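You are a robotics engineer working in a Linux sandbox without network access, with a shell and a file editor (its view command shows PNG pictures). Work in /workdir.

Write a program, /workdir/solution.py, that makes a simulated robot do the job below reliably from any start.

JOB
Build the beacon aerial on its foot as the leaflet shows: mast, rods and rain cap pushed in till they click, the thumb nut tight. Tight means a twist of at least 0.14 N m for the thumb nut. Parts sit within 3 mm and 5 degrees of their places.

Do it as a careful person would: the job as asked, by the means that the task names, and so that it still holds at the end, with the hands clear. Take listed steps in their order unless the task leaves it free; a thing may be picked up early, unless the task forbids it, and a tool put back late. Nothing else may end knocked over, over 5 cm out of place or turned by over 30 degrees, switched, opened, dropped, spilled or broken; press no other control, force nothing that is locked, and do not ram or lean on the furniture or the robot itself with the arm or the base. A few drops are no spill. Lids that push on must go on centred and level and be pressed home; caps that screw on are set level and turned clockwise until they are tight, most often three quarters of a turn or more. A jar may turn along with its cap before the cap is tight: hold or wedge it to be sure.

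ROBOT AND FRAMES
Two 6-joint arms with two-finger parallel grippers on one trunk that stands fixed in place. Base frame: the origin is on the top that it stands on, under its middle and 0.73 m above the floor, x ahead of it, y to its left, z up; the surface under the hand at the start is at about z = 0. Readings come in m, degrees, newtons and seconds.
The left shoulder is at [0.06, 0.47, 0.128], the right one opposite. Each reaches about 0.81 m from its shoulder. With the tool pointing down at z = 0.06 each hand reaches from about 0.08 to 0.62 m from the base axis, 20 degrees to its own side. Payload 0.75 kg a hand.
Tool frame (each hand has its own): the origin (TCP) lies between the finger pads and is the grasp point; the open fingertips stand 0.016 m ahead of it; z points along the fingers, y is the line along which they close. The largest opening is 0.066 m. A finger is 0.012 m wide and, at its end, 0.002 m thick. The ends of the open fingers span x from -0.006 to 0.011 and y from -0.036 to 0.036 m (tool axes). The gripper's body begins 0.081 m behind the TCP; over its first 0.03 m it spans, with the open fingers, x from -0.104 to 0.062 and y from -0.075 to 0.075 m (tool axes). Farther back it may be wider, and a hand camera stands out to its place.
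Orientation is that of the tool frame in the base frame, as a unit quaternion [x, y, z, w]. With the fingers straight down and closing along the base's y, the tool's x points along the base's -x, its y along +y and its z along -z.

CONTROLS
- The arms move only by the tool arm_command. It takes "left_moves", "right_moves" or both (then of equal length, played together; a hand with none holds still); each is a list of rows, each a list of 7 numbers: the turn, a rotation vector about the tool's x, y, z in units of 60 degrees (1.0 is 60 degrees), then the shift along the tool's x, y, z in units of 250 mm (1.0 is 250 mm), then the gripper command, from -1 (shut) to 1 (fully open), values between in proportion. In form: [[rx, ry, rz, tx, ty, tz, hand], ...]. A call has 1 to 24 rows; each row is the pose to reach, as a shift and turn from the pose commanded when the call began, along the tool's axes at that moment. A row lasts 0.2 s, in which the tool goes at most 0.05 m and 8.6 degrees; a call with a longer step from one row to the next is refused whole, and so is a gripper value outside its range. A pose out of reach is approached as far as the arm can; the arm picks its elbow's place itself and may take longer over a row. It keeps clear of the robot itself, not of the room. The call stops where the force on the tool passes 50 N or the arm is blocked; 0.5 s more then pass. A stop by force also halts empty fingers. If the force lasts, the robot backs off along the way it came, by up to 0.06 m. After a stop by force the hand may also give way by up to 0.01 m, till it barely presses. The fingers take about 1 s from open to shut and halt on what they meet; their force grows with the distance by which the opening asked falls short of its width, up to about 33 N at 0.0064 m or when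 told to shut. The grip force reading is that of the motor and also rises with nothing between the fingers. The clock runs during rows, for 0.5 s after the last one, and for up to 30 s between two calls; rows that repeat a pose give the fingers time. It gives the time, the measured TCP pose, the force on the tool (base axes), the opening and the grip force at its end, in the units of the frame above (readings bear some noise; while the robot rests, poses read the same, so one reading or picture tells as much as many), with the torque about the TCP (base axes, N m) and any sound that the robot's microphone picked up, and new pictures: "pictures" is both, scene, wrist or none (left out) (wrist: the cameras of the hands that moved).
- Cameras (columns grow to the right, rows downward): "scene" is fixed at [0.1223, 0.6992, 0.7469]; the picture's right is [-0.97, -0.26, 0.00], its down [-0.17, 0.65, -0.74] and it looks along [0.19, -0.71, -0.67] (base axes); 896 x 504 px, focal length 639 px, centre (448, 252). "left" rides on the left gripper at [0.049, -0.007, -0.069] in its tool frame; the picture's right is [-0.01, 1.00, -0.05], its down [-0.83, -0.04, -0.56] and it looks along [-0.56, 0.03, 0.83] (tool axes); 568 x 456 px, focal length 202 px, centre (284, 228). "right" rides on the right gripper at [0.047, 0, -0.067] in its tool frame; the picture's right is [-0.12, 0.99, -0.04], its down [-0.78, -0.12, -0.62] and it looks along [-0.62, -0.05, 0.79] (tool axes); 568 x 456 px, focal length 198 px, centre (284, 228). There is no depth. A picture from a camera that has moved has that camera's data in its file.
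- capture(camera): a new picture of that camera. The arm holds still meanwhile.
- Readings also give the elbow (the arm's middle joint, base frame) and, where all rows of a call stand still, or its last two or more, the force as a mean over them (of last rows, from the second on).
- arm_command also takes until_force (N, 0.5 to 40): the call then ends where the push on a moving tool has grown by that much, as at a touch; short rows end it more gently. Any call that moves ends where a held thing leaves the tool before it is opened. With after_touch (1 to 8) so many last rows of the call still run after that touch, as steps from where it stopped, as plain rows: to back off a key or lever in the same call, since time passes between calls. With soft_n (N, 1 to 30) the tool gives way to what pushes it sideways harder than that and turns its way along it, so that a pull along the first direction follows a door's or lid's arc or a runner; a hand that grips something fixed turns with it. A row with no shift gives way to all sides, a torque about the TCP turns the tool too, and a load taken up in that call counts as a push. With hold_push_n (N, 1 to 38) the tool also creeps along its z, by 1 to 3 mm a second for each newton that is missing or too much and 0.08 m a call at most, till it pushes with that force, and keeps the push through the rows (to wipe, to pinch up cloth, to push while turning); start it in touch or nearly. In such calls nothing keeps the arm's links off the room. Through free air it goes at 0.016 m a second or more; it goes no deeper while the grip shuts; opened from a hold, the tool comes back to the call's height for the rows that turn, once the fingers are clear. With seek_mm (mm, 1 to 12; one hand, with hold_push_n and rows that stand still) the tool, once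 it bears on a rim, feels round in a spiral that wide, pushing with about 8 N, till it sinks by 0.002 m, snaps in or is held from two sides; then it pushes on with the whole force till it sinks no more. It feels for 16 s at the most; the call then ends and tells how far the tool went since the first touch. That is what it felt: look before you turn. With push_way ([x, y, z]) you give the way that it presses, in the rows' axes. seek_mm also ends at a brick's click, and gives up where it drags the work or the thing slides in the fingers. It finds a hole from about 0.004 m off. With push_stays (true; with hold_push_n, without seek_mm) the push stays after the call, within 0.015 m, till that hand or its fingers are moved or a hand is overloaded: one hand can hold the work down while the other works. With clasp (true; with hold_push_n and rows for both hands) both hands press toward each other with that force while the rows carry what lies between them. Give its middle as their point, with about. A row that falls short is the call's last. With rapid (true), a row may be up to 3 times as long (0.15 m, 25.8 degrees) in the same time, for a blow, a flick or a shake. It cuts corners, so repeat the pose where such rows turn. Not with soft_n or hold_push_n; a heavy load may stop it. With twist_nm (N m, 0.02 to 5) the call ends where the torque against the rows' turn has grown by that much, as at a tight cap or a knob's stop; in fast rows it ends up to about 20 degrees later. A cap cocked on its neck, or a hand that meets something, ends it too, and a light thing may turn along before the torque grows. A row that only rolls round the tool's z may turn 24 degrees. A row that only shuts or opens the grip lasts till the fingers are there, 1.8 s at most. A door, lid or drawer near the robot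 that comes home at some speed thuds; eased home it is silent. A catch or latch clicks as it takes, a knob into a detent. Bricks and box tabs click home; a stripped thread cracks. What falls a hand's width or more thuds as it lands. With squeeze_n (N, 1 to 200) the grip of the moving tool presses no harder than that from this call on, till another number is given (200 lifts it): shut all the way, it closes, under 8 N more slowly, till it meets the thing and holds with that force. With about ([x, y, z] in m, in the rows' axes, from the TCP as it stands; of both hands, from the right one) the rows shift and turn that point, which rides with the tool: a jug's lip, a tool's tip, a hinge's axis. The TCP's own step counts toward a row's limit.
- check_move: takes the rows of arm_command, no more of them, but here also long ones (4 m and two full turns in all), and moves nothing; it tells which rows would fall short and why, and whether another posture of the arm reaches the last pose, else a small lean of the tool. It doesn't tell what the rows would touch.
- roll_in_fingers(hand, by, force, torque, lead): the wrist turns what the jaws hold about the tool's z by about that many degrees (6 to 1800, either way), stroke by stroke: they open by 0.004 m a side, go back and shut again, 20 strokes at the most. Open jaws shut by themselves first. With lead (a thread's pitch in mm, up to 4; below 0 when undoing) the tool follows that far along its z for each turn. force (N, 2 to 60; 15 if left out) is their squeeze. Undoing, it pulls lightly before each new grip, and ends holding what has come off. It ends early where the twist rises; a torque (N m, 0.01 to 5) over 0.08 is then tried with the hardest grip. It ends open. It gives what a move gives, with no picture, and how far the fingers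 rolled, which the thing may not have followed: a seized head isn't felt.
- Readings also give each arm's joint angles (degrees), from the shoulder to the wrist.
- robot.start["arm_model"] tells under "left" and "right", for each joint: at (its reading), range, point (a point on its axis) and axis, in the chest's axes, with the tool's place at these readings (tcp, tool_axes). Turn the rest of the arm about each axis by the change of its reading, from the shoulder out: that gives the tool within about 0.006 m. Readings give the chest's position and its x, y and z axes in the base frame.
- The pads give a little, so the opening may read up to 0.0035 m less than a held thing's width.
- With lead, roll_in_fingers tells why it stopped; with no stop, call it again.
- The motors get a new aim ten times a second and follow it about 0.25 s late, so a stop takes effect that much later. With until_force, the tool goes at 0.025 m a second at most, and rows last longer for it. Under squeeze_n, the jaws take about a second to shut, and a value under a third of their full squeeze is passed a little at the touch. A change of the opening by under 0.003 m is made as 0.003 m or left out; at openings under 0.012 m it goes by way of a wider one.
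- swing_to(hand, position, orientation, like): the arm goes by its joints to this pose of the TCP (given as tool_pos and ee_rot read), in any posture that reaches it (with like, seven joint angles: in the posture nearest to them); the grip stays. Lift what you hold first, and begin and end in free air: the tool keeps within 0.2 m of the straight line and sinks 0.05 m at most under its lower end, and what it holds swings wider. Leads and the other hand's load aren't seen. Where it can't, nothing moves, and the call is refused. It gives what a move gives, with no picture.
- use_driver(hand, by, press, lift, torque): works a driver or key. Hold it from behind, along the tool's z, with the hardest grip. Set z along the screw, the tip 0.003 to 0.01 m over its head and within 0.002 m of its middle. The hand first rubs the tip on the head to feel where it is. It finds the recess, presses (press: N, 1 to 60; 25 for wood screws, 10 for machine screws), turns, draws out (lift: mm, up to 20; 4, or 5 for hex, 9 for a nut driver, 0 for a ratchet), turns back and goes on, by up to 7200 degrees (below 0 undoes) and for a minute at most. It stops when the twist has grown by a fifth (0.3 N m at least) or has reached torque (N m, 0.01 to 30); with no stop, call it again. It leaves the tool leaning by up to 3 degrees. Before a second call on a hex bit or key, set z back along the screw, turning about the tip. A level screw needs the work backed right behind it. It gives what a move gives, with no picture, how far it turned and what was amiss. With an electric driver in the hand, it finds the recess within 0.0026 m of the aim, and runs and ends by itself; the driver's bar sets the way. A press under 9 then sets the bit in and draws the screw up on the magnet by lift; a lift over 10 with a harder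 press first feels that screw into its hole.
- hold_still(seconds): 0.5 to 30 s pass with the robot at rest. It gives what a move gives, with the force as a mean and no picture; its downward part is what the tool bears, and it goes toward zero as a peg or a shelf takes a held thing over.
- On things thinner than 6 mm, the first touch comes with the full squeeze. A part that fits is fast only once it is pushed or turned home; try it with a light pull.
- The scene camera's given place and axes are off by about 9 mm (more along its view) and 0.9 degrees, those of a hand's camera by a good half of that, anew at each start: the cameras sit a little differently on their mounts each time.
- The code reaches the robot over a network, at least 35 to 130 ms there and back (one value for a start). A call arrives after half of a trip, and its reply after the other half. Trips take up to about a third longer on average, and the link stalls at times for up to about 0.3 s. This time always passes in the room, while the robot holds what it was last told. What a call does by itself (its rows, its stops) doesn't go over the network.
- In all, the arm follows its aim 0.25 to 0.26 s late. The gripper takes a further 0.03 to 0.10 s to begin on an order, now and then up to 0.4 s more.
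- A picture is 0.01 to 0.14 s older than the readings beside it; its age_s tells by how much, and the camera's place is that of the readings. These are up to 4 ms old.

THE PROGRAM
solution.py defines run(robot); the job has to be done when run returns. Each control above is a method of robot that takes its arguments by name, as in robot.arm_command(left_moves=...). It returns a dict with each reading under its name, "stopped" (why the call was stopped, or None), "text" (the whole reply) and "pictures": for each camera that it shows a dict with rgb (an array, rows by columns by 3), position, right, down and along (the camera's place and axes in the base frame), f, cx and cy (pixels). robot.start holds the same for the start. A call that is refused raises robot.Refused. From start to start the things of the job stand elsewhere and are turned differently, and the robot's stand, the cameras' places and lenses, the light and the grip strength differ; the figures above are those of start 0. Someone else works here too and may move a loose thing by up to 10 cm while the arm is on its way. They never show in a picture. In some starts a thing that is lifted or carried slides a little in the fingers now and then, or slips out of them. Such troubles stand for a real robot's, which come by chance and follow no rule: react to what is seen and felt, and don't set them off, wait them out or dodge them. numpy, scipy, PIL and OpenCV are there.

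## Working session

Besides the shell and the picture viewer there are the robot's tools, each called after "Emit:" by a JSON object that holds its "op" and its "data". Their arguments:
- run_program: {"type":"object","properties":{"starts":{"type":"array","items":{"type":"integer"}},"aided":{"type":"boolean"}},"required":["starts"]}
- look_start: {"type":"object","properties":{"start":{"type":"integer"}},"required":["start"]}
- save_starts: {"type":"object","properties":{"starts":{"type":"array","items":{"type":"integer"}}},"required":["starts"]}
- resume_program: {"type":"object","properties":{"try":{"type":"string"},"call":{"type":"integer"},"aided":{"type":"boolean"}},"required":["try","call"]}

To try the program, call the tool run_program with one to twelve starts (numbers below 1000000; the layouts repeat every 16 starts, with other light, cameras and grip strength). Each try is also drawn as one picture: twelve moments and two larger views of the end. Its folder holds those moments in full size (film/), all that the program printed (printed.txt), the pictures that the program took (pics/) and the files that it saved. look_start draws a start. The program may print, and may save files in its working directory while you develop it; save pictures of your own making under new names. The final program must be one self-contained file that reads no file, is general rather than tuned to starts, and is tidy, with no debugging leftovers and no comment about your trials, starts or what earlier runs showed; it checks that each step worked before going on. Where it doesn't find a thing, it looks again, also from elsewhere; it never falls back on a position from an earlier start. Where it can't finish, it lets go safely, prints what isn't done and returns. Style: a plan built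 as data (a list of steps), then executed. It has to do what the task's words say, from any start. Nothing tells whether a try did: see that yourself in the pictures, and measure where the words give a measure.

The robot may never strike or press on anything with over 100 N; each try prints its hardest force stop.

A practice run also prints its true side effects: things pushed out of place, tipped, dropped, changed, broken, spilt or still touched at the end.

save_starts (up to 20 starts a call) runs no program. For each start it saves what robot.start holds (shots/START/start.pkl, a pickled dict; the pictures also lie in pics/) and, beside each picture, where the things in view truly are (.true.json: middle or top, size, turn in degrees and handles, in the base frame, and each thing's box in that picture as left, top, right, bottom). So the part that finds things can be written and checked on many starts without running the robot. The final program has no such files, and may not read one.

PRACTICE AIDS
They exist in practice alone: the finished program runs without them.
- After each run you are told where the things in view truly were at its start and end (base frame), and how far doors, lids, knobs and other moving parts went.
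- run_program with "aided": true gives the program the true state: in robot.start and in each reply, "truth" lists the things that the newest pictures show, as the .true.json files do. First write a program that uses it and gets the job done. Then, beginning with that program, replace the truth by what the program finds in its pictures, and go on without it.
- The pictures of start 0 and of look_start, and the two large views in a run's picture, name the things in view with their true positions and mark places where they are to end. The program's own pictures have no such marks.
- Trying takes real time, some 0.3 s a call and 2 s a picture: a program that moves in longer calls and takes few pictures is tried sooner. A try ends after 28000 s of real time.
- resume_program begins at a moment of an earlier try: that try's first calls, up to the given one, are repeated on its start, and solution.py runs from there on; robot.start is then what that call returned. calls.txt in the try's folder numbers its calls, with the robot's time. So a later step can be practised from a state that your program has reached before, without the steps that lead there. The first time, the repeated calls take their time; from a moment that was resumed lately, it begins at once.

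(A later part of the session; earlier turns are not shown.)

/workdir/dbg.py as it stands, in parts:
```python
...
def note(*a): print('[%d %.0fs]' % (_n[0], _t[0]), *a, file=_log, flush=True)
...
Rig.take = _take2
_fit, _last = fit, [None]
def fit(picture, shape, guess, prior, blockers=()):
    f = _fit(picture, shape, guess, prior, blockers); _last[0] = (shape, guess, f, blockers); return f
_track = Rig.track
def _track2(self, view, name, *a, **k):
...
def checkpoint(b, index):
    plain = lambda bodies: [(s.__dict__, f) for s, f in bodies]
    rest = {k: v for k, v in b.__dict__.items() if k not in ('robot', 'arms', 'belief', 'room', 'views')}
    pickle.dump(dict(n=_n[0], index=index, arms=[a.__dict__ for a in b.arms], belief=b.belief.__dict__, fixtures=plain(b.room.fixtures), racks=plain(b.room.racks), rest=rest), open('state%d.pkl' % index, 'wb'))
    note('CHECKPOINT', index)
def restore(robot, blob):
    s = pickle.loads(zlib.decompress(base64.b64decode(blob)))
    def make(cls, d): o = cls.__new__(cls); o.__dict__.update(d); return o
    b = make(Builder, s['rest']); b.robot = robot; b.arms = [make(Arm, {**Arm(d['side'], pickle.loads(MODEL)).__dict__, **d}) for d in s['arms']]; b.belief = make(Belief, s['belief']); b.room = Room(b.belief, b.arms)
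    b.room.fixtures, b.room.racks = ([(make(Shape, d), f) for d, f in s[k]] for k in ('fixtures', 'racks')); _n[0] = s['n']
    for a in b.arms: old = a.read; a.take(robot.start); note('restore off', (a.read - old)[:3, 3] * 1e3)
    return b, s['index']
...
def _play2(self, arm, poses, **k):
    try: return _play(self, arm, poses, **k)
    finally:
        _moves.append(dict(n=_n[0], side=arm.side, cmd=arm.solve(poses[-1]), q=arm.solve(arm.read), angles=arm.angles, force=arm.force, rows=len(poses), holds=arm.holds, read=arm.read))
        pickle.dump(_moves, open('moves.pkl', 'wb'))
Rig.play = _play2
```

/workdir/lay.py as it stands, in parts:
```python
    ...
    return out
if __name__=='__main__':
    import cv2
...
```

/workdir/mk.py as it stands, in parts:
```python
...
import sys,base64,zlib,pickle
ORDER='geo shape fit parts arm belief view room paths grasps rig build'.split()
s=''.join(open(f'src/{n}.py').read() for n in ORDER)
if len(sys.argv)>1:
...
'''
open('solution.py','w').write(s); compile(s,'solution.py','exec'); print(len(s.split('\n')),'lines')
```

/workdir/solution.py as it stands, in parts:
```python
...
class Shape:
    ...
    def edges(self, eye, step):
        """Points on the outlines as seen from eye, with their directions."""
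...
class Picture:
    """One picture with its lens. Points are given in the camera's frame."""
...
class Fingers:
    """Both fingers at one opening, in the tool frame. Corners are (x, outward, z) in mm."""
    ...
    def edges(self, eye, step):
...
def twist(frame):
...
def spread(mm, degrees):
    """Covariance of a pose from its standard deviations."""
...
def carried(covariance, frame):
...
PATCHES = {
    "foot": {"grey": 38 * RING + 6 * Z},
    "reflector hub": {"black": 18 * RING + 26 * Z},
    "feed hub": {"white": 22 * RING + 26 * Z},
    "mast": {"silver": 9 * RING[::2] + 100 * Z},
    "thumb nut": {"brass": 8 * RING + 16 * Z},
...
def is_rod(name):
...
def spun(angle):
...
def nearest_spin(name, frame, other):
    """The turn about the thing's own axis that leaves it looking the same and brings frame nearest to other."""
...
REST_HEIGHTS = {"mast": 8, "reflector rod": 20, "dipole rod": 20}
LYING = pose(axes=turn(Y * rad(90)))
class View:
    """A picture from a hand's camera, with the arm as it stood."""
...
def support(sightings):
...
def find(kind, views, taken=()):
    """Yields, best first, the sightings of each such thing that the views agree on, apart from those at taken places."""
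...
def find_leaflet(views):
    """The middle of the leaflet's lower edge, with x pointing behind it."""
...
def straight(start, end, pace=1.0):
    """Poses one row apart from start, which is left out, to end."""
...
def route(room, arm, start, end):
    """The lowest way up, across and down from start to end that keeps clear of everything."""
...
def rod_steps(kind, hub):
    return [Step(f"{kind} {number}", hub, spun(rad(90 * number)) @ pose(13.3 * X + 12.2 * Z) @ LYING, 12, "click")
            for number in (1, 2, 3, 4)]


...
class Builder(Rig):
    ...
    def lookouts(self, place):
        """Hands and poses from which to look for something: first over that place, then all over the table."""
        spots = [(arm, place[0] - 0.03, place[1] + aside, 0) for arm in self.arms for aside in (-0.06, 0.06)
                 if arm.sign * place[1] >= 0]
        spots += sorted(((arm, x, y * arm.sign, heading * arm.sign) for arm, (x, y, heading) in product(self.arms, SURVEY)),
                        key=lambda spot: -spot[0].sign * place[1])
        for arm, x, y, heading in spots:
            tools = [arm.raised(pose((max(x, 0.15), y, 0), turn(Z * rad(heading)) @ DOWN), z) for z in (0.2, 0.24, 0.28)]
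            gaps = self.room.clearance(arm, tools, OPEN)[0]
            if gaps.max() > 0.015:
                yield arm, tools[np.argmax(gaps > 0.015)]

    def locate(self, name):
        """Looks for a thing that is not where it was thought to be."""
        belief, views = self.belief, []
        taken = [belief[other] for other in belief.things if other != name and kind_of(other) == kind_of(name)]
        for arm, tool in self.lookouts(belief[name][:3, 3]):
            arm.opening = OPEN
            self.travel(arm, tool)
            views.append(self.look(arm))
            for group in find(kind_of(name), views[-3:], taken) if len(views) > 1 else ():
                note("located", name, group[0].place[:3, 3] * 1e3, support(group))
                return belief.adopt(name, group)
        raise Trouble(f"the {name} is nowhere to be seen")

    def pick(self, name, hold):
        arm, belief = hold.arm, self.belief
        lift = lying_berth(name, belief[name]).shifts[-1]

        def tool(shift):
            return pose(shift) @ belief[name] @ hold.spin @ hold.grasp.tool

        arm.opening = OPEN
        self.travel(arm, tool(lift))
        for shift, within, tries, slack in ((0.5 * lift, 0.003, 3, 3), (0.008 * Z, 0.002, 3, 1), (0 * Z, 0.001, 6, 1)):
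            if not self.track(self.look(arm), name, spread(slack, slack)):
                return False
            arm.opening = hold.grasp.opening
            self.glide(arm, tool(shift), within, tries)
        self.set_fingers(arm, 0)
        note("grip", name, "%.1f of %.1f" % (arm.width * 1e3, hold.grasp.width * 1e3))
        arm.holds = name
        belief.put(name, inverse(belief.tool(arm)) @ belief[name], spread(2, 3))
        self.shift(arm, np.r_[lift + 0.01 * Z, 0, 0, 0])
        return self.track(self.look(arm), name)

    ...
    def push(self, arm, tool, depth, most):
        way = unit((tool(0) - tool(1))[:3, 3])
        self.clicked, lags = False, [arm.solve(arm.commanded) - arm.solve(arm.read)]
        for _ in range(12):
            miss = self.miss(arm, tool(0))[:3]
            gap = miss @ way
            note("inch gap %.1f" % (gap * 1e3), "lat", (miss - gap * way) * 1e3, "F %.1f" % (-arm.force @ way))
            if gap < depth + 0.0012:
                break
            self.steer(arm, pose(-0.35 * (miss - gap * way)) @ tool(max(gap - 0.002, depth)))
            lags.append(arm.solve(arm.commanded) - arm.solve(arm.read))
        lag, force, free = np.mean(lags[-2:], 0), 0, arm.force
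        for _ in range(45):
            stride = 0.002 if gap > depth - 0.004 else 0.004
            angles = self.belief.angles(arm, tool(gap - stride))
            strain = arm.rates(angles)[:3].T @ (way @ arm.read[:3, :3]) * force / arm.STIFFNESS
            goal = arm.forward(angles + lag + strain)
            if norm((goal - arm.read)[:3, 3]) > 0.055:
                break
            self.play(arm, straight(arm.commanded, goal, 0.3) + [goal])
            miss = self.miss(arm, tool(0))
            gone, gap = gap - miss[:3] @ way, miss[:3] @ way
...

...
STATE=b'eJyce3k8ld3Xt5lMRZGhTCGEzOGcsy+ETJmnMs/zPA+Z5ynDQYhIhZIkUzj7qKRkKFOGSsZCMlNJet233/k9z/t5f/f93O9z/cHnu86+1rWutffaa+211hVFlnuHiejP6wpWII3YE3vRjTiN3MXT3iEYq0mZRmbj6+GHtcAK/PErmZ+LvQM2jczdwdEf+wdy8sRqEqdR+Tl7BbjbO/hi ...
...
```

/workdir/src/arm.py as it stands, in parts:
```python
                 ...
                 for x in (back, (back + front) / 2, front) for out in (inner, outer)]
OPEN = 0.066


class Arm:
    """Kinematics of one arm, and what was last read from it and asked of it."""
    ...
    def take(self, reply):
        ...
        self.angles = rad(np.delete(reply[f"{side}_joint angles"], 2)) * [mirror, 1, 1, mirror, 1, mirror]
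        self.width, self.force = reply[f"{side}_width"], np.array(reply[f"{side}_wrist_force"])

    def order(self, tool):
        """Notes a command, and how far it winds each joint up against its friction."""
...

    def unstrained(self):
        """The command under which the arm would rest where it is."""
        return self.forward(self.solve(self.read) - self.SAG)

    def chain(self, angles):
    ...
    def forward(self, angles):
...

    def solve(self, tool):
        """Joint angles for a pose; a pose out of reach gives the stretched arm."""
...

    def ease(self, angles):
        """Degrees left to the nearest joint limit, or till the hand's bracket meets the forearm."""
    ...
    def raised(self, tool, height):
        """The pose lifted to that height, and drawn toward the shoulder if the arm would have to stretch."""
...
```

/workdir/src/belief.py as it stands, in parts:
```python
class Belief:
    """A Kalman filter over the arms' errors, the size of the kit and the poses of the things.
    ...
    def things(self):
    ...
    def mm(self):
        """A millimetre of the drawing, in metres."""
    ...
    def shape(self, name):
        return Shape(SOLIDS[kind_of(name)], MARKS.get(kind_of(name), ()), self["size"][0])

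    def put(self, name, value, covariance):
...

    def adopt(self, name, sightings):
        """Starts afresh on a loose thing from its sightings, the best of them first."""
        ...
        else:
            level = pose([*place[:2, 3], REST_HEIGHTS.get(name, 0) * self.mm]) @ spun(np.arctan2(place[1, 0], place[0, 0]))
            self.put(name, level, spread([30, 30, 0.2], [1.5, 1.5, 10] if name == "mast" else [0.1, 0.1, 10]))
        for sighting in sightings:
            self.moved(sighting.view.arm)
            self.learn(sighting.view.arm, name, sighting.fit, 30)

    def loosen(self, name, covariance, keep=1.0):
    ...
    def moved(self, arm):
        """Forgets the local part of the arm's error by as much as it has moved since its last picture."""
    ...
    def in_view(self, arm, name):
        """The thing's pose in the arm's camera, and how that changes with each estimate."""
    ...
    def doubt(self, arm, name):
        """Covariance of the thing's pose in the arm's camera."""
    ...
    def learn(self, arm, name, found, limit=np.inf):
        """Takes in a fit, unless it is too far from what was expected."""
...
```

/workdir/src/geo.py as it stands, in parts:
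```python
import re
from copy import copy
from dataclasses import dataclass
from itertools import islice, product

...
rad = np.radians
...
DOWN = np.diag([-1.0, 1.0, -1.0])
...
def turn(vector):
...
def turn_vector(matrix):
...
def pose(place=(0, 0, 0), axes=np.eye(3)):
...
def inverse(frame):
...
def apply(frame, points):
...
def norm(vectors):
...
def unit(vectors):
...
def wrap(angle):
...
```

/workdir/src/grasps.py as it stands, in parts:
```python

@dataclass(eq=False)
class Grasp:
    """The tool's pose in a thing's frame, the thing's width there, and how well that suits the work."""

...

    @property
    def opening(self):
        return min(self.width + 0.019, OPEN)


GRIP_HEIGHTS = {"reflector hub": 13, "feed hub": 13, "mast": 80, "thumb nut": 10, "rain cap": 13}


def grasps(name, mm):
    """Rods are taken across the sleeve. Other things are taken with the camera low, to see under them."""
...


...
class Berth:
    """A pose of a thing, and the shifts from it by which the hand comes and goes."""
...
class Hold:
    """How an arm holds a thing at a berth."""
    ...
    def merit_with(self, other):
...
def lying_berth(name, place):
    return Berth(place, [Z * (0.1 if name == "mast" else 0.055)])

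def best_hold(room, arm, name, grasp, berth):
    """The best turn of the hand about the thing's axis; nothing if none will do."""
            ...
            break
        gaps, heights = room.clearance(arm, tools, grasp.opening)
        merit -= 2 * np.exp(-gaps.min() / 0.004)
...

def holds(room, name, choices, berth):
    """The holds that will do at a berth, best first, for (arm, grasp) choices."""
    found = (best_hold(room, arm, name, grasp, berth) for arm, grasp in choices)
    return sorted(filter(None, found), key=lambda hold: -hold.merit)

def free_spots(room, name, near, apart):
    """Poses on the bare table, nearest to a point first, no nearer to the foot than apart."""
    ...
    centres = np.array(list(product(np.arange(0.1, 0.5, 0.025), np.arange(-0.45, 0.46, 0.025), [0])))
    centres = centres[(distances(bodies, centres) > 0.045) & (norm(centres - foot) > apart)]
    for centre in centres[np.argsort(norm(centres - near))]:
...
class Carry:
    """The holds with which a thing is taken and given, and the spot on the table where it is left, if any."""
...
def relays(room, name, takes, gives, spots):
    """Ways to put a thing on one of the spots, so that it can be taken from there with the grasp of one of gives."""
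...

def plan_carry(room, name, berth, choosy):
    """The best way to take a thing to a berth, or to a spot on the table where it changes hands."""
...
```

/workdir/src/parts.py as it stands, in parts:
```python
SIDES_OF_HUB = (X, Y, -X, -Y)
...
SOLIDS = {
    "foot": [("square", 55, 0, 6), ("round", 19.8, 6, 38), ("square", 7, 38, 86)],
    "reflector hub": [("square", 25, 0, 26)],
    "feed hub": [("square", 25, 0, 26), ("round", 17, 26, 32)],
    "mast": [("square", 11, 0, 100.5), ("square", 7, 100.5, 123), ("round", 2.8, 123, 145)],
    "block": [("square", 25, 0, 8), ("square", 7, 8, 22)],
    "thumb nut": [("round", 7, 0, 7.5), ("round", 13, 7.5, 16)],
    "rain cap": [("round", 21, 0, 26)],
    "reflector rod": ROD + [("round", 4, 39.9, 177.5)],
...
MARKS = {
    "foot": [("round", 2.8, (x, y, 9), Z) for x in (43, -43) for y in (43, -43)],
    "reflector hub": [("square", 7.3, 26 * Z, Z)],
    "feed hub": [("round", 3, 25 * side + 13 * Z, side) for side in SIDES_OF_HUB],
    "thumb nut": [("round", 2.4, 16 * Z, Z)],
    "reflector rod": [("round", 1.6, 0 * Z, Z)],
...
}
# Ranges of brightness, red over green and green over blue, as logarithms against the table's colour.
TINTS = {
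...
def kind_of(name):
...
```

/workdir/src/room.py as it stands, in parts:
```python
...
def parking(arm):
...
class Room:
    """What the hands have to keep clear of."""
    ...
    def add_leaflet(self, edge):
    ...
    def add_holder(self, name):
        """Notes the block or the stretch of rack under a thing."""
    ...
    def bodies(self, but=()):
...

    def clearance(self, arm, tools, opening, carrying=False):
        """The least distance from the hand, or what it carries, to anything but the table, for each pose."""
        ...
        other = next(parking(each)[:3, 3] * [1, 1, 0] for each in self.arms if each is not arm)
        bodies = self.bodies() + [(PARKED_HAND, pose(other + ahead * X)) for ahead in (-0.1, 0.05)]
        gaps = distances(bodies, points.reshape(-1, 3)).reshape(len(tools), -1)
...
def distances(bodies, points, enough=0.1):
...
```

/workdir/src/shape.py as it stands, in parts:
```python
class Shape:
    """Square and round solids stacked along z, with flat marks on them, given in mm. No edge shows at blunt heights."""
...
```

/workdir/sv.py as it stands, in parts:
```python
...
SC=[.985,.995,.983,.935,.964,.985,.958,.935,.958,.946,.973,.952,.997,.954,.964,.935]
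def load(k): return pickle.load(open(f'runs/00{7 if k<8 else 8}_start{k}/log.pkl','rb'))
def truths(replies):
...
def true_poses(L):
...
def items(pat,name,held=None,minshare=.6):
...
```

View /workdir/v/a.png

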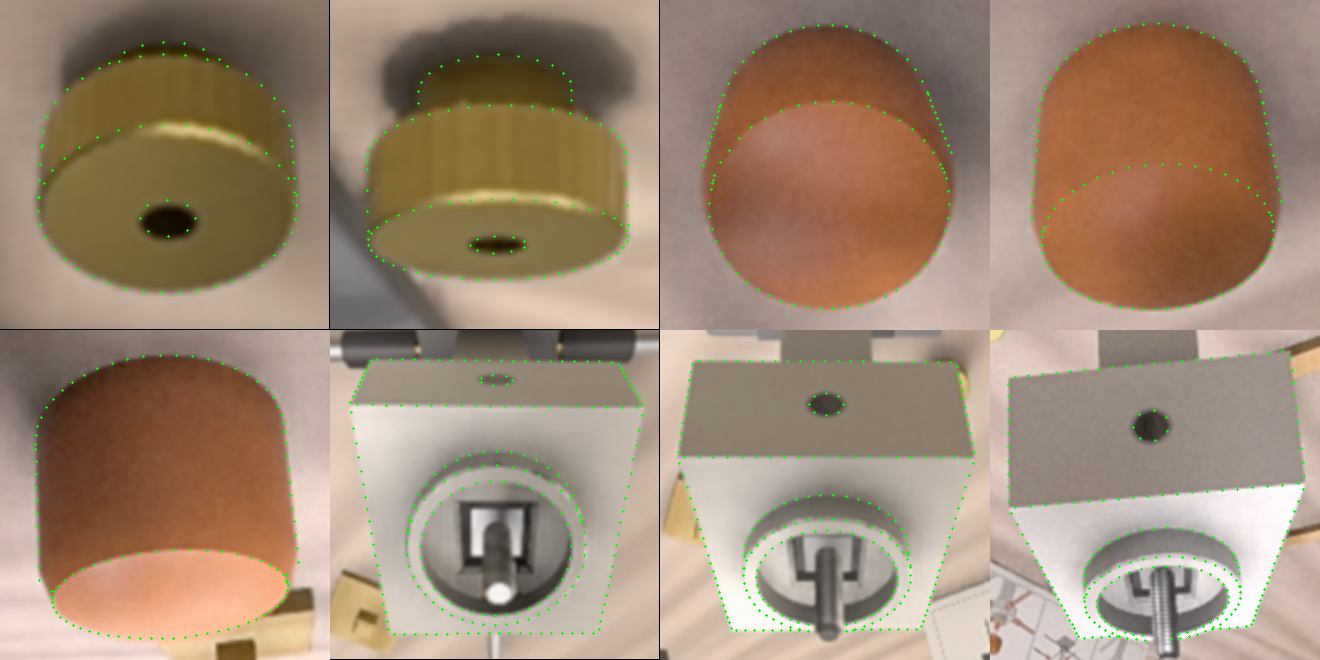

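```bash
cd /workdir && python3 - <<'E'
s=open('src/parts.py').read()
s=s.replace('("round", 17, 26, 32)','("round", 17.5, 26, 32)').replace('[("round", 7, 0, 7.5), ("round", 13, 7.5, 16)]','[("round", 8, 0, 7.4), ("round", 13, 7.4, 15.9)]')
s=s.replace('"rain cap": [("round", 21, 0, 26)]','"rain cap": [("round", 21, 0, 24), ("round", 19.1, 24, 27.2)]')
s=s.replace('''[("round", 3, 25 * side + 13 * Z, side) for side in SIDES_OF_HUB],''','''[("round", 14.8, 32 * Z, Z)] + [("round", 3, 25 * side + 12.5 * Z, side) for side in SIDES_OF_HUB],''')
s=s.replace('("round", 2.4, 16 * Z, Z)','("round", 2.8, 15.9 * Z, Z)')
s=s.replace('# Ranges of brightness','BLUNT = {"rain cap": [24]}\n# Ranges of brightness')
open('src/parts.py','w').write(s)
s=open('src/belief.py').read()
s=s.replace('''        return Shape(SOLIDS[kind_of(name)], MARKS.get(kind_of(name), ()), self["size"][0])''','''        kind = kind_of(name)
        return Shape(SOLIDS[kind], MARKS.get(kind, ()), self["size"][0], BLUNT.get(kind, ()))''')
open('src/belief.py','w').write(s)
E
python3 - <<'E'
exec(open('/workdir/sv.py').read())
s=pickle.load(open('runs/019_start4/state7.pkl','rb'))['belief']['values']
for k,v in s.items():
    if v.ndim==2: print(k,v[:3,3]*1e3,v[:3,2]*57.3, '%.1f'%(v[2,3]/.000963))
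    else: print(k,v*1e3)
E
grep -h "SEATED\|RESULT" runs/019_start4/log.txt runs/016_start4/log.txt; grep -B22 "SEATED mast" runs/019_start4/log.txt | cut -c1-120
```

```text
size [961.87]
left [  2.72  -0.56  -2.5  -19.56   2.66 -19.06   0.17   0.67   5.     1.54  -5.    -0.37]
left drift [ 0.3  -0.14  0.19  0.74  0.23 -0.44]
right [ -5.27  -1.83  -2.64  11.89  14.68 -37.5   -0.26  -0.36   6.05  -4.72  -3.33  -0.74]
right drift [-0.39  0.31  0.53  0.66  0.27 -0.16]
foot [289.69 104.26   0.22] [ 0.02 -0.04 57.3 ] 0.2
feed hub [288.9  105.14 159.67] [-0.2   0.38 57.3 ] 165.8
mast [289.38 104.98  63.06] [ 0.12 -0.04 57.3 ] 65.5
rain cap [234.5  -87.95   0.01] [ 0.01  0.   57.3 ] 0.0
reflector hub [289.65 104.48  38.67] [-0.16  0.18 57.3 ] 40.2
thumb nut [380.66  82.64  -0.02] [ 0.   0.  57.3] -0.0
dipole rod 1 [ 127.55 -220.16   22.84] [55.97 12.27  0.48] 23.7
dipole rod 2 [ 136.   -258.1    22.82] [55.96 12.34  0.25] 23.7
dipole rod 3 [ 119.62 -182.71   22.34] [55.94 12.42  0.5 ] 23.2
dipole rod 4 [ 144.59 -295.78   22.54] [55.96 12.28  0.6 ] 23.4
reflector rod 1 [282.18 115.35  48.17] [-35.65  44.86   0.43] 50.0
reflector rod 2 [278.48  95.41  49.18] [-44.81 -35.67  -1.66] 51.1
reflector rod 3 [298.19  94.16  48.73] [ 35.21 -45.18   1.57] 50.6
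reflector rod 4 [300.78 113.78  49.47] [44.38 36.21  1.54] 51.4
[166 230s] SEATED reflector rod 2 [0.  0.2 1.9] [ 1.5 -0.6 -0. ]
[169 234s] RESULT reflector rod 2 [0.8 0.  2. ] [-0.3  1.9  0. ]
[202 276s] SEATED reflector rod 3 [0.9 0.1 0. ] [-0.1 -0.8 -0. ]
[205 281s] RESULT reflector rod 3 [1.5 0.1 0.6] [-0.  -1.2 -0. ]
[237 321s] SEATED reflector rod 4 [0.8 0.2 1.2] [ 0.  -0.2  0. ]
[240 325s] RESULT reflector rod 4 [0.8 0.1 1.7] [ 0.1 -1.5 -0. ]
[280 376s] SEATED mast [0.1 0.8 0.6] [-0.1  0.1  0.1]
[283 380s] RESULT mast [0.1 0.8 1.1] [-0.3  0.   0.1]
[360 491s] SEATED feed hub [-0.4 -0.1  0.1] [-0.4  0.3 -0.3]
[363 495s] RESULT feed hub [-0.4  0.6 -0.1] [-0.5  0.  -0. ]
[128 178s] SEATED reflector rod 1 [ 1.8 -0.6  0.2] [-0.4 -1.   0. ]
[131 182s] RESULT reflector rod 1 [ 2.2 -0.3  0.9] [-0.1 -0.5 -0. ]
[163 227s] SEATED reflector rod 2 [-1.   1.1 11.6] [-0.   0.8 -0. ]
[166 231s] RESULT reflector rod 2 [-1.1  1.1 11.6] [-0.1  0.7 -0. ]
[201 275s] SEATED reflector rod 3 [-1.3 -0.  11.6] [-0.2 -0.6  0. ]
[204 279s] RESULT reflector rod 3 [-1.8 -1.9  9.2] [ 0.5 -3.1  0. ]
[233 317s] SEATED reflector rod 4 [-0.7  0.3 12. ] [ 0. -1.  0.]
[236 321s] RESULT reflector rod 4 [-0.7  0.3 12. ] [ 0.1 -1.  -0. ]
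[260 355s]   track foot ok 0.75/55 [ 0.3 -0.1  0.7] [ 1.7 -0.6  0.3] s 0.961
[261 356s] inch gap 29.9 lat [ 0.3 -0.4 -0. ] F -1.5
[262 357s] inch gap 28.6 lat [-1.5 -1.1 -0. ] F 1.3
[263 358s] inch gap 28.1 lat [-1.1  0.8  0. ] F 1.7
[264 360s] inch gap 26.3 lat [-0.4  0.1  0. ] F 1.5
[265 361s] inch gap 24.4 lat [-0.7 -0.5 -0. ] F 1.6
[266 362s] inch gap 23.6 lat [-0.8 -0.6 -0. ] F 0.9
[267 363s] push gap 21.9 lat [-0.6 -0.6 -0. ] rot [-0.1 -0.1  0.2] F 0.2 of 0 [-0.5  0.9 -0.2]
[268 364s] push gap 21.0 lat [-0.2 -0.7 -0. ] rot [-0.1  0.   0.2] F 3.8 of 0 [ 0.7 -1.  -3.8]
[269 365s] push gap 21.0 lat [-0.2 -0.6 -0. ] rot [-0.1  0.   0.2] F 4.2 of 0 [ 1.2 -1.8 -4.2]
[270 366s] push gap 16.5 lat [ 0.  -0.8 -0. ] rot [-0.2 -0.1  0.3] F 1.2 of 3 [-2.   1.4 -1.2]
[271 367s] push gap 11.5 lat [ 0.  -0.5 -0. ] rot [-0.3 -0.2  0.3] F -0.2 of 2 [-1.2  1.1  0.2]
[272 368s] push gap 5.6 lat [ 0.3 -0.8 -0. ] rot [-0.1  0.1  0. ] F -0.4 of 1 [-0.3  0.8  0.4]
[273 369s] push gap 2.1 lat [-0.2 -0.4 -0. ] rot [0.3 0.1 0.1] F 6.7 of 0 [ 3.  -2.4 -6.7]
[274 370s] push gap 2.0 lat [-0.2 -0.4 -0. ] rot [0.3 0.2 0. ] F 10.4 of 0 [  4.4  -4.6 -10.4]
[275 371s] push gap 2.0 lat [-0.2 -0.4 -0. ] rot [0.6 0.2 0.1] F 12.0 of 3 [  2.7  -3.2 -12. ]
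[276 372s] push gap 1.8 lat [ 0.  -0.6 -0. ] rot [0.8 0.4 0.1] F 14.3 of 6 [  1.3   1.  -14.3]
[277 373s] push gap 1.8 lat [ 0.  -0.5 -0. ] rot [0.7 0.5 0.2] F 14.2 of 9 [  0.    0.6 -14.2]
[278 374s] TEXT ['heard: snap']
[278 374s] push gap 0.5 lat [ 1.  -1.2 -0. ] rot [0.6 0.4 0.1] F 15.5 of 12 [  0.6  -1.1 -15.5]
[280 376s]   track mast ok 0.79/121 [ 0.   1.1 -0.1] [1.  0.1 0.9] s 0.961
[280 376s]   track foot ok 0.83/64 [-0.2  0.5 -0.3] [-0.   0.2 -0. ] s 0.961
[280 376s] SEATED mast [0.1 0.8 0.6] [-0.1  0.1  0.1]
```

```bash
cd /workdir && df -h . | tail -1; du -sh runs runs/019_start4 runs/019_start4/pics; ls runs/019_start4/pics | wc -l; cat an23.py
```

```text
/dev/vda        252G  3.3G   78G   4% /
940M	runs
116
exec(open('sv.py').read())
import time
def socket(side): return pose((12*side+13*Z)/1000)@spun(np.arctan2(side[1],side[0]))@LYING
STEPS=[('reflector hub','foot',pose(.038*Z),50)]+[(f'reflector rod {i+1}','reflector hub',socket(s),13) for i,s in enumerate(SIDES_OF_HUB)]+[('mast','foot',pose(.064*Z),24),('feed hub','mast',pose(.1005*Z),45),('thumb nut','feed hub',pose(.026*Z),18)]+[(f'dipole rod {i+1}','feed hub',socket(s),13) for i,s in enumerate(SIDES_OF_HUB)]+[('rain cap','feed hub',pose(.026*Z),18)]
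def desc(n,h,pl):
    T=pl@h.spin@h.grasp.tool; g=h.grasp.tool
    return '%s%s%.0f/r%.0f'%(h.arm.side[0].upper(),'f' if is_rod(n) and g[2,0]>0 else '',np.degrees(np.arcsin(-g[2,2] if is_rod(n) else g[0,2])),abs(np.degrees(np.arcsin(T[2,1]))))
for k in map(int,sys.argv[1:]):
    start,log=load(k); arms=[Arm(s,start) for s in('left','right')]; B=Belief(arms); P=true_poses(truths([start]+log))[0]; B.values['size'][:]=SC[k]; R=Room(B,arms); t0=time.time()
    B.put('foot',pickle.load(open(f'v/B{k}.pkl','rb'))['values']['foot'],spread(1,1))
    for n in P:
        if kind_of(n) in PATCHES: B.put(n,P[n],spread(1,1)); R.add_holder(n)
    R.add_leaflet(P['leaflet']@spun(rad(90))@pose(-.095*X) if 'leaflet' in P else {7:pose((.634,.122,0))@spun(-.16),9:pose((.652,-.028,0))@spun(-.21),12:pose((.619,-.082,0)),15:pose((.631,.02,0))@spun(-.18)}[k])
    print(k,end=' ')
    for n,par,off,d in STEPS:
        if n=='reflector rod 1' and k in(1,5,8,12,10,13):
            tk=holds(R,'mast',list(product(arms,grasps('mast',B.mm))),lying_berth('mast',B['mast'])); o=plan_relay(R,'mast',tk,tk,free_spots(R,'mast',B['mast'][:3,3],.27)); B.values['mast']=max(o,key=lambda o:o[0])[2]; print('aside',B['mast'][:2,3],end=' ')
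        seat=B[par]@pose(off[:3,3]*SC[k],off[:3,:3]); be=Berth(seat,[seat[:3,2]*.022,seat[:3,2]*.025+Z*.04] if is_rod(n) else [Z*(d+25)/1000]); o=plan_carry(R,n,be)
        if o is None: print('|',n,'FAIL',end=' ')
        else:
            m,h,spot=o
            if spot is not None: B.values[n]=spot; o=plan_carry(R,n,be); print('|>',end=''); h=o[1]; assert o[2] is None
            g=best_hold(R,h.arm,n,h.grasp,be); a=pose(lying_berth(n,B[n]).shifts[-1])@B[n]@h.spin@h.grasp.tool; h.arm.holds=n; B.values[n]=inverse(h.grasp.tool); h.arm.width=h.grasp.width
            rt,sp=route(R,h.arm,a,pose(be.shifts[-1])@seat@g.spin@g.grasp.tool); h.arm.holds=None
            print('|',desc(n,g,seat),'%.1f'%-m,*(['ROUTE%.0f'%(sp*1e3)] if sp<0 else []),end='')
        B.values[n]=seat
    print(' %.0fs'%(time.time()-t0),flush=True)
```

```bash
cd /workdir && mkdir -p old && cp -r src old/src_ctx3 && cat > src/rig.py <<'E'


class Trouble(Exception):
    """A step cannot go on as planned."""


class Rig:
    """Moves the hands to true poses and looks through their cameras."""

    def __init__(self, robot):
        self.robot, self.clicked = robot, False
        self.arms = [Arm(side, robot.start) for side in ("left", "right")]
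        self.belief = Belief(self.arms)
        self.room = Room(self.belief, self.arms)
        for arm in self.arms:
            picture, prior = Picture(robot.start["pictures"][arm.side]), carried(spread(4, 0.33), arm.mount)
            arm.mount = inverse(fit(picture, Fingers(arm.width), inverse(arm.mount), prior).frame)

    def take(self, reply):
        for arm in self.arms:
            arm.take(reply)
        self.clicked |= bool(re.search("heard:.*(snap|click)", reply["text"]))
        return reply

    def play(self, arm, poses, may_stop=(), **options):
        """Commands the poses, one to a row. A stop is trouble unless one of the words in may_stop tells of it."""
        for first in range(0, len(poses), 20):
            batch = poses[first:first + 20]
            steps = [twist(inverse(arm.commanded) @ each) for each in batch]
            rows = [np.r_[step[3:] / rad(60), step[:3] / 0.25, 2 * arm.opening / OPEN - 1].tolist() for step in steps]
            reply = self.take(self.robot.arm_command(**{f"{arm.side}_moves": rows}, **options))
            if reply["stopped"]:
                arm.order(arm.read)
                if any(word in reply["stopped"] for word in may_stop):
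                    break
                raise Trouble(f"the {arm.side} arm stopped: {reply['stopped']}")
            for each in batch:
                arm.order(each)
        return reply

    def look(self, arm):
        reply = self.play(arm, [arm.commanded], pictures="wrist")
        self.belief.moved(arm)
        return View(self.belief, arm, reply["pictures"][arm.side])

    def set_fingers(self, arm, opening):
        rows = 2 + int(abs(arm.width - opening) / 0.012)
        arm.opening = opening
        self.play(arm, [arm.commanded] * rows)

    def follow(self, arm, poses, lead, **options):
        """Takes the tool through true poses, with the joints' commands that far ahead of their readings."""
        commands = [arm.commanded]
        for each in poses:
            commands += straight(commands[-1], arm.forward(self.belief.angles(arm, each) + lead), 1.03)
        return self.play(arm, commands[1:] + commands[-1:], **options)

    def cross(self, arm, goal):
        """Takes the hand through free air to about that pose."""
        poses, spare = route(self.room, arm, self.belief.tool(arm), goal)
        note("route", arm.side, len(poses), "spare %.0f" % (spare * 1e3)) if spare < 0 else 0  # dev
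        if spare < -0.02:
            raise Trouble(f"the {arm.side} hand has no clear way")
        arm.commanded = arm.forward(arm.solve(arm.read) + 0.7 * arm.lead + 0.3 * (arm.wound - arm.SAG))
        self.follow(arm, poses, -arm.SAG)

    def park(self, arm):
        if norm((arm.read - parking(arm))[:3, 3]) > 0.05:
            self.cross(arm, parking(arm))

    def travel(self, arm, goal):
        """Crosses over with the other hand out of the way."""
        self.park(next(other for other in self.arms if other is not arm))
        self.cross(arm, goal)

    def miss(self, arm, goal):
        """Shift and turn, in the base's axes, that the readings still have to make."""
        wanted = arm.forward(self.belief.angles(arm, goal))
        return np.r_[(wanted - arm.read)[:3, 3], turn_vector(wanted @ inverse(arm.read))]

    def steer(self, arm, goal):
        """One straight move to a pose near by, which first winds up each joint against its friction."""
        before = arm.solve(arm.read)
        wanted = self.belief.angles(arm, goal) - before
        wanted *= np.abs(wanted) > rad(0.05)
        winding = (np.sign(wanted) * arm.friction - arm.wound) * (wanted != 0) * 0.85
        start = arm.solve(arm.commanded) + winding
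        poses = straight(arm.forward(start), arm.forward(start + wanted), 0.3)
        self.play(arm, poses + poses[-1:] * 2)
        short = np.clip((wanted - arm.solve(arm.read) + before) * np.sign(wanted), -0.005, 0.005)
        arm.friction = np.clip(arm.friction + 0.08 * short * (np.abs(winding) > arm.friction), rad(0.03), rad(1))

    def glide(self, arm, goal, within=0.003, tries=3):
        """Goes straight to a pose near by, and makes up for what the soft joints leave over."""
        for _ in range(tries):
            self.steer(arm, goal)
            left = self.miss(arm, goal)
            if norm(left[:3]) < within and norm(left[3:]) < 15 * within:
                break

    def inch(self, arm, tool, depth):
        """Comes up to tool(depth) in short steps along the line of poses tool(gap). Returns the gap and the lead."""
        way, leads = unit((tool(0) - tool(1))[:3, 3]), [arm.lead]
        while True:
            miss = self.miss(arm, tool(0))[:3]
            gap = miss @ way
            note("inch gap %.1f" % (gap * 1e3), "lat", (miss - gap * way) * 1e3, "F %.1f" % (-arm.force @ way))  # dev
            if gap < depth + 0.0012 or len(leads) > 9:
                return gap, np.mean(leads[-2:], 0)
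            self.steer(arm, pose(-0.35 * (miss - gap * way)) @ tool(max(gap - 0.002, depth)))
            leads.append(arm.lead)

    def bear(self, arm, angles, force):
        """Bears on something from that posture. More force than the arm keeps up without stalling is given briefly."""
        rates = arm.rates(angles)[:3]
        strain = rates.T @ (force @ arm.read[:3, :3]) / arm.STIFFNESS
        share = STALL_LAG / max(norm(rates @ strain), STALL_LAG)
        peak, steady = arm.forward(angles + strain), arm.forward(angles + share * strain)
        poses = straight(arm.commanded, steady, 0.3)
        if share < 1:
            poses += straight(steady, peak) + [peak] + straight(peak, steady)
        return self.play(arm, poses + [steady], may_stop=["blocked"])["stopped"]

    def push(self, arm, tool, depth, most):
        """Pushes along the line of poses tool(gap), hard only once past depth, till a click or a stop. Returns the gap."""
        way = unit((tool(0) - tool(1))[:3, 3])
        (gap, lead), force, self.clicked = self.inch(arm, tool, depth), 0, False
        free = arm.force  # dev
        for _ in range(50):
            entered = gap < depth - 0.003
            stride = 0.004 if entered and gap > 0.006 else 0.002
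            if self.bear(arm, self.belief.angles(arm, tool(gap - stride)) + lead, force * way):
                lead = -arm.SAG
            gap, before = self.miss(arm, tool(0))[:3] @ way, gap
            m = self.miss(arm, tool(0)); note("push gap %.1f" % (gap * 1e3), "lat", (m[:3] - gap * way) * 1e3, "rot", np.degrees(m[3:]), "F %.1f of %.0f" % ((free - arm.force) @ way, force), free - arm.force)  # dev
            force = force + 3 if before - gap < 0.3 * stride else max(force - 1, 0)
            if self.clicked or gap < -0.006 or force > (most if gap < depth - 0.003 else min(most, 10)):
                break
        self.bear(arm, arm.solve(arm.read) + lead - arm.wound, 0 * way)
        return gap

    def track(self, view, name, slack=1, leaps=()):
        """Fits a thing near where it is believed to be, else up to each of leaps (mm) farther, and learns from that."""
        belief, arm = self.belief, view.arm
        others = [other for other in belief.things if other != name and (not is_rod(other) or other == arm.holds)]
        blockers = [(belief.shape(other), belief.in_view(arm, other)[0]) for other in others]
        best = None
        for leap in (0, *leaps):
            prior = belief.doubt(arm, name) + spread(slack + leap, slack + 1.5 * leap)
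            found = fit(view.picture, belief.shape(name), belief.in_view(arm, name)[0], prior, blockers)
            if not best or found.share > max(best.share + 0.08, 0.6):
                best = found
                belief.loosen(name, spread(leap, 1.5 * leap))
            if best.share > 0.75:
                break
        _last[0] = belief.shape(name), belief.in_view(arm, name)[0], best, blockers  # dev
        return best.share > 0.45 and best.count >= 15 and belief.learn(arm, name, best, 60)
E
cat > src/handle.py <<'E'


SURVEY = ((0.38, 0.22, 0), (0.33, 0.04, 0), (0.18, 0.1, -10), (0.15, 0.25, -75), (0.2, 0.36, 0))
SLIDES = (3, 8)


class Handler(Rig):
    """Finds, takes and puts down loose things."""

    def __init__(self, robot):
        super().__init__(robot)
        self.hold = None

    def survey(self):
        views = []
        for arm, (x, y, heading) in product(self.arms, SURVEY):
            self.travel(arm, pose((x, y * arm.sign, 0.24), turn(Z * rad(heading) * arm.sign) @ DOWN))
            views.append(self.look(arm))
        return views

    def lookouts(self, place):
        """Hands and poses from which to look for something: first over that place, then all over the table."""
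        spots = [(arm, place[0] - 0.03, place[1] + aside, 0) for arm in self.arms for aside in (-0.06, 0.06)
                 if arm.sign * place[1] >= 0]
        spots += sorted(((arm, x, y * arm.sign, heading * arm.sign) for arm, (x, y, heading) in product(self.arms, SURVEY)),
                        key=lambda spot: -spot[0].sign * place[1])
        for arm, x, y, heading in spots:
            tools = [arm.raised(pose((max(x, 0.15), y, 0), turn(Z * rad(heading)) @ DOWN), z) for z in (0.2, 0.24, 0.28)]
            gaps = self.room.clearance(arm, tools, OPEN)[0]
            if gaps.max() > 0.015:
                yield arm, tools[np.argmax(gaps > 0.015)]

    def locate(self, name, near):
        """Looks for a thing that has not been seen, or is not where it was thought to be."""
        belief, views = self.belief, []
        taken = [belief[other] for other in belief.things if other != name and kind_of(other) == kind_of(name)]
        for arm, tool in self.lookouts(near):
            arm.opening = OPEN
            self.travel(arm, tool)
            views.append(self.look(arm))
            for group in find(kind_of(name), views[-3:], taken) if len(views) > 1 else ():
                note("LOCATED", name, group[0].place[:3, 3] * 1e3, support(group), "was", near * 1e3)  # dev
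                return belief.adopt(name, group)
        raise Trouble(f"the {name} is nowhere to be seen")

    def approach(self, name, hold, shifts, place, leaps=()):
        """Brings the open fingers round a thing at place(), looking on the way. Tells whether the thing is there."""
        arm = hold.arm

        def tool(shift):
            return pose(shift) @ place() @ hold.spin @ hold.grasp.tool

        arm.opening = OPEN
        self.travel(arm, tool(shifts[-1]))
        for shift, within, tries, slack in ((shifts[1], 0.003, 3, 3), (shifts[0], 0.002, 3, 1), (0 * Z, 0.001, 6, 1)):
            if not self.track(self.look(arm), name, slack, leaps):
                return False
            arm.opening = hold.grasp.opening
            self.glide(arm, tool(shift), within, tries)
        return True

    def pick(self, name, hold):
        """Takes a thing up. Tells whether it lay where it was thought to."""
        arm, belief, shifts = hold.arm, self.belief, lying_berth(name, None).shifts
        if not self.approach(name, hold, shifts, lambda: belief[name]):
            return False
        self.set_fingers(arm, 0)
        note("grip", name, "%.1f of %.1f" % (arm.width * 1e3, hold.grasp.width * 1e3))  # dev
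        if not hold.grasp.fits(arm.width):
            self.set_fingers(arm, hold.grasp.opening)
            return False
        arm.holds, self.hold = name, hold
        belief.put(name, inverse(belief.tool(arm)) @ belief[name] @ hold.spin, spread(2, 3))
        lifted = pose(shifts[-1] + 0.005 * Z) @ belief.tool(arm)
        self.steer(arm, lifted)
        self.sight_load(self.look(arm))
        return True

    def sight_load(self, view):
        """Sees how the thing lies in the fingers now."""
        arm = view.arm
        if not (self.hold.grasp.fits(arm.width) and self.track(view, arm.holds, leaps=SLIDES)):
            raise Trouble(f"the {arm.holds} is not in the fingers as it was taken")

    def let_go(self, rise):
        arm = self.hold.arm
        self.belief.put(arm.holds, self.belief.tool(arm) @ self.belief[arm.holds], spread(1.5, 2))
        arm.holds = None
        self.withdraw(self.hold, rise)

    def withdraw(self, hold, rise):
        self.set_fingers(hold.arm, hold.grasp.opening)
        self.steer(hold.arm, pose(rise * Z) @ self.belief.tool(hold.arm))

    def put_down(self, hold, spot):
        arm, name, belief = hold.arm, hold.arm.holds, self.belief
        rise = lying_berth(name, spot).shifts[-1][2]

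        def tool(gap):
            return pose(gap * Z) @ spot @ hold.spin @ inverse(belief[name])

        self.travel(arm, tool(0.04))
        belief.loosen(name, spread(1, 1))
        self.track(self.look(arm), name, leaps=SLIDES)
        self.glide(arm, tool(0.007), 0.002)
        self.push(arm, tool, 0.003, 2)
        self.let_go(rise)
        if not is_rod(name):
            belief.stand(name, belief[name], 0, 2)

    def relay(self, name, carry):
        """Takes a thing to the carry's spot, or only up if it has none. Tells whether the thing was found."""
        note("PLAN", name, carry.take.arm.side, "%.1f" % carry.merit, None if carry.spot is None else carry.spot[:3, 3] * 1e3)  # dev
        if not self.pick(name, carry.take):
            self.locate(name, self.belief[name][:3, 3])
            return False
        if carry.spot is not None:
            self.put_down(carry.give, carry.spot)
        return True

    def fetch(self, name, berth):
        """Takes a thing up so that it can be brought to a berth, and returns the hold that it will have there."""
        choosy = True
        for _ in range(6):
            carry = plan_carry(self.room, name, berth, choosy)
            if not carry:
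                self.locate(name, self.belief[name][:3, 3])
            elif self.relay(name, carry):
                if carry.spot is None:
                    return carry.give
                choosy = False
        raise Trouble(f"the {name} could not be taken up")

    def put_away(self):
        """Puts what is held on the nearest free spot."""
        arm, name = self.hold.arm, self.hold.arm.holds
        grasp = Grasp(inverse(self.belief[name]), self.hold.grasp.width, 0)
        for spot in free_spots(self.room, name, arm.read[:3, 3], AERIAL_ROOM):
            hold = best_hold(self.room, arm, name, grasp, lying_berth(name, spot))
            if hold:
                return self.put_down(hold, spot)
        raise Trouble(f"there is no room to put the {name} down")
E
cat > src/build.py <<'E'


@dataclass
class Step:
    """A part, the part that takes it, its seat on that, and how it is made fast. Lengths are in mm.

    The two meet at depth before the seat. The part rests short of the seat till it is made fast.
    """

    part: str
    base: str
    seat: np.ndarray
    depth: float
    short: float
    finish: str

    def berth(self, belief):
        place = belief[self.base] @ pose(self.seat[:3, 3] * belief.mm, self.seat[:3, :3])
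        if is_rod(self.part):
            return Berth(place, [0.022 * place[:3, 2], 0.025 * place[:3, 2] + 0.04 * Z])
        return Berth(place, [(max(self.depth, 20) + 18) * belief.mm * Z])


def rod_steps(kind, hub):
    return [Step(f"{kind} {number}", hub, spun(rad(90 * number)) @ pose(13.3 * X + 12.2 * Z) @ LYING, 12, 2, "click")
            for number in (1, 2, 3, 4)]


PLAN = [
    Step("reflector hub", "foot", pose(40 * Z), 48, 0, "rest"),
    *rod_steps("reflector rod", "reflector hub"),
    Step("mast", "foot", pose(65.5 * Z), 22.5, 2, "click"),
    Step("feed hub", "mast", pose(100.3 * Z), 45, 0, "rest"),
    Step("thumb nut", "feed hub", pose(26 * Z), 19, 5.5, "screw"),
    *rod_steps("dipole rod", "feed hub"),
    Step("rain cap", "feed hub", pose(26 * Z), 8, 2, "click"),
]
# Where to aim, in mm beside the seat's axis, when a part does not go in at once.
AIMS = ((0, 0), (0, 0), (1.5, 0), (-1.5, 0), (0, 1.5), (0, -1.5), (3, 0), (-3, 0))
PITCH = 0.001
TIGHT_TWIST, AIMED_TWIST = 0.18, 0.23


class Builder(Handler):
    """Carries out the plan."""

    def take_stock(self):
        views, belief = self.survey(), self.belief
        sightings = [each for view in views for each in view.sightings("foot") if each.fit.share > 0.68]
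        if sightings:
            belief.adopt("foot", sorted(sightings, key=lambda each: -each.fit.share))
        else:
            self.locate("foot", MIDDLE)
        for kind in sorted({kind_of(step.part) for step in PLAN}, key=lambda kind: (is_rod(kind), kind)):
            names = [step.part for step in PLAN if kind_of(step.part) == kind]
            for name, group in zip(names, find(kind, views)):
                belief.adopt(name, group)
        self.room.add_leaflet(find_leaflet(views))
        for step in PLAN:
            if step.part not in belief.things:
                alike = [belief[name][:3, 3] for name in belief.things if kind_of(name) == kind_of(step.part)]
                self.locate(step.part, np.mean(alike or [MIDDLE], 0))
            self.room.add_holder(step.part)

    def in_the_way(self):
        """The loose parts that the growing aerial would run into or shut in."""
        later, names, rods = deepcopy(self.room), [], []
        for step in PLAN:
            name, belief, berth = step.part, later.belief, step.berth(later.belief)
            if is_rod(name):
                rods += [(belief.shape(name), pose(shift) @ berth.place) for shift in (0 * Z, *berth.shifts)]
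            else:
                now, then = (holds(room, name, lying_berth(name, belief[name])) for room in (self.room, later))
                gap = distances(rods, apply(belief[name], belief.shape(name).edges(X, 0.005)[0])).min()
                if gap < 0.012 or now and (not then or then[0].merit < now[0].merit - 0.5):
                    names.append(name)
            belief.put(name, berth.place, spread(1, 1))
        return names

    def set_aside(self, name):
        later = deepcopy(self.belief)
        for step in PLAN:
            berth = step.berth(later)
            if step.part == name:
                break
            later.put(step.part, berth.place, spread(1, 1))
        carry = plan_aside(self.room, name, berth)
        if carry and not self.relay(name, carry):
            raise Trouble(f"the {name} has been moved")

    def offset(self, step):
        """The part's pose in the frame of its seat."""
        place = self.belief[step.part]
        for arm in self.arms:
            place = self.belief.tool(arm) @ place if arm.holds == step.part else place
        return inverse(step.berth(self.belief).place) @ place

    def is_within(self, step, gap):
        """Whether the part is in line with its seat and no more than gap (mm) short of it."""
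        offset = self.offset(step)
        return norm(offset[:2, 3]) < 0.005 and -0.009 < offset[2, 3] < gap * self.belief.mm and offset[2, 2] > 0.98

    def sight_joint(self, step, arm, slack):
        """Looks at the part and at what takes it. Tells whether the part is seen."""
        belief, view = self.belief, self.look(arm)
        belief.loosen(step.part, spread(slack, slack))
        if step.base != "foot":
            belief.loosen(step.base, spread(0.2 * slack, np.multiply([0.3, 0.3, 2], slack)))
        seen = self.sight_load(view) is None if arm.holds else self.track(view, step.part, leaps=SLIDES)
        self.track(view, step.base)
        return seen

    def insert(self, step, hold):
        """Lines the held part up with its seat, pushes it in and lets go of it."""
        belief, arm, depth = self.belief, hold.arm, step.depth * self.belief.mm

        def tool(gap, aim=(0, 0)):
            return step.berth(belief).place @ pose((aim[0] / 1000, aim[1] / 1000, gap)) @ hold.spin @ inverse(belief[step.part])

        self.travel(arm, pose(step.berth(belief).shifts[-1]) @ tool(0))
        for gap, slack in ((0.016, 1), (0.01, 0.3)):
            self.sight_joint(step, arm, slack)
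            self.glide(arm, tool(depth + gap), 0.002)
        for aim in AIMS:
            self.sight_joint(step, arm, 0.3)
            self.glide(arm, tool(depth + 0.007, aim), 0.002)
            gap = self.push(arm, partial(tool, aim=aim), depth, 30 if step.finish == "click" else 6)
            note("TRY", step.part, aim, "gap %.1f" % (gap * 1e3), self.clicked)  # dev
            if self.clicked or gap < (step.short + 2.5) * belief.mm:
                self.sight_joint(step, arm, 1); report(self, "SEATED", step)  # dev
                self.let_go(0.06)
                return self.sight_seated(step, arm)
            self.glide(arm, tool(depth + 0.01), 0.002)
            self.sight_joint(step, arm, 1)
        raise Trouble(f"the {step.part} does not go in")

    def sight_seated(self, step, arm):
        """Looks for the part at its seat, and elsewhere if it has not stayed there."""
        place = step.berth(self.belief).place
        self.belief.put(step.part, place @ pose(step.short * self.belief.mm / 2 * Z), spread([1, 1, 2], 2))
        if not self.sight_joint(step, arm, 1):
            self.steer(arm, pose(0.03 * Z) @ self.belief.tool(arm) @ spun(rad(15)))
            if not self.sight_joint(step, arm, 1):
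                self.locate(step.part, place[:3, 3])
        report(self, "RESULT", step)  # dev

    def come_to(self, step, hold, gap):
        """Brings the open fingers to a hold on a part that is that far short of its seat."""
        shifts = lying_berth(step.part, None).shifts
        if not self.approach(step.base, hold, shifts, lambda: step.berth(self.belief).place @ pose(gap * Z)):
            raise Trouble(f"the {step.base} is not to be seen")

    def press_home(self, step):
        """Pushes on a shoulder of a part that is in but not home, with the arm that gives way least."""
        belief, gap = self.belief, (step.short + 3) * self.belief.mm
        berth = lying_berth(step.part, step.berth(belief).place @ pose(gap * Z))

        def merit(hold):
            return hold.merit - 500 * hold.arm.give(berth.place @ hold.spin @ hold.grasp.tool, berth.place[:3, 2])

        hold = max(holds(self.room, step.part, berth, bearings(step.part, belief.mm)), key=merit, default=None)
        if not hold:
            raise Trouble(f"no hand gets at the {step.part}")
        note("PRESS", step.part, hold.arm.side)  # dev
        self.come_to(step, hold, gap)
        self.set_fingers(hold.arm, 0)
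        self.push(hold.arm, lambda gap: step.berth(belief).place @ pose(gap * Z) @ hold.spin @ hold.grasp.tool, 1, 33)
        self.withdraw(hold, 0.06)
        self.sight_seated(step, hold.arm)

    def tighten(self, step):
        """Runs the nut down stroke by stroke. Tells whether it has taken the twist of a tight one."""
        belief = self.belief
        hold, first, last = plan_stroke(self.room, step.part, step.berth(belief))
        arm = hold.arm
        note("STROKE", arm.side, first, last, hold.merit)  # dev

        def tool(degrees, sink=0):
            return pose(-sink * Z) @ step.berth(belief).place @ hold.spin @ spun(-rad(degrees)) @ hold.grasp.tool

        def grip(start, end):
            self.follow(arm, [tool(angle) for angle in sweep_angles(start, end)], arm.lead)
            self.track(self.look(arm), step.base)
            self.glide(arm, tool(end), 0.0012, 4)
            self.set_fingers(arm, 0)
            if not hold.grasp.fits(arm.width):
                self.withdraw(hold, 0.06)
                self.sight_seated(step, arm)
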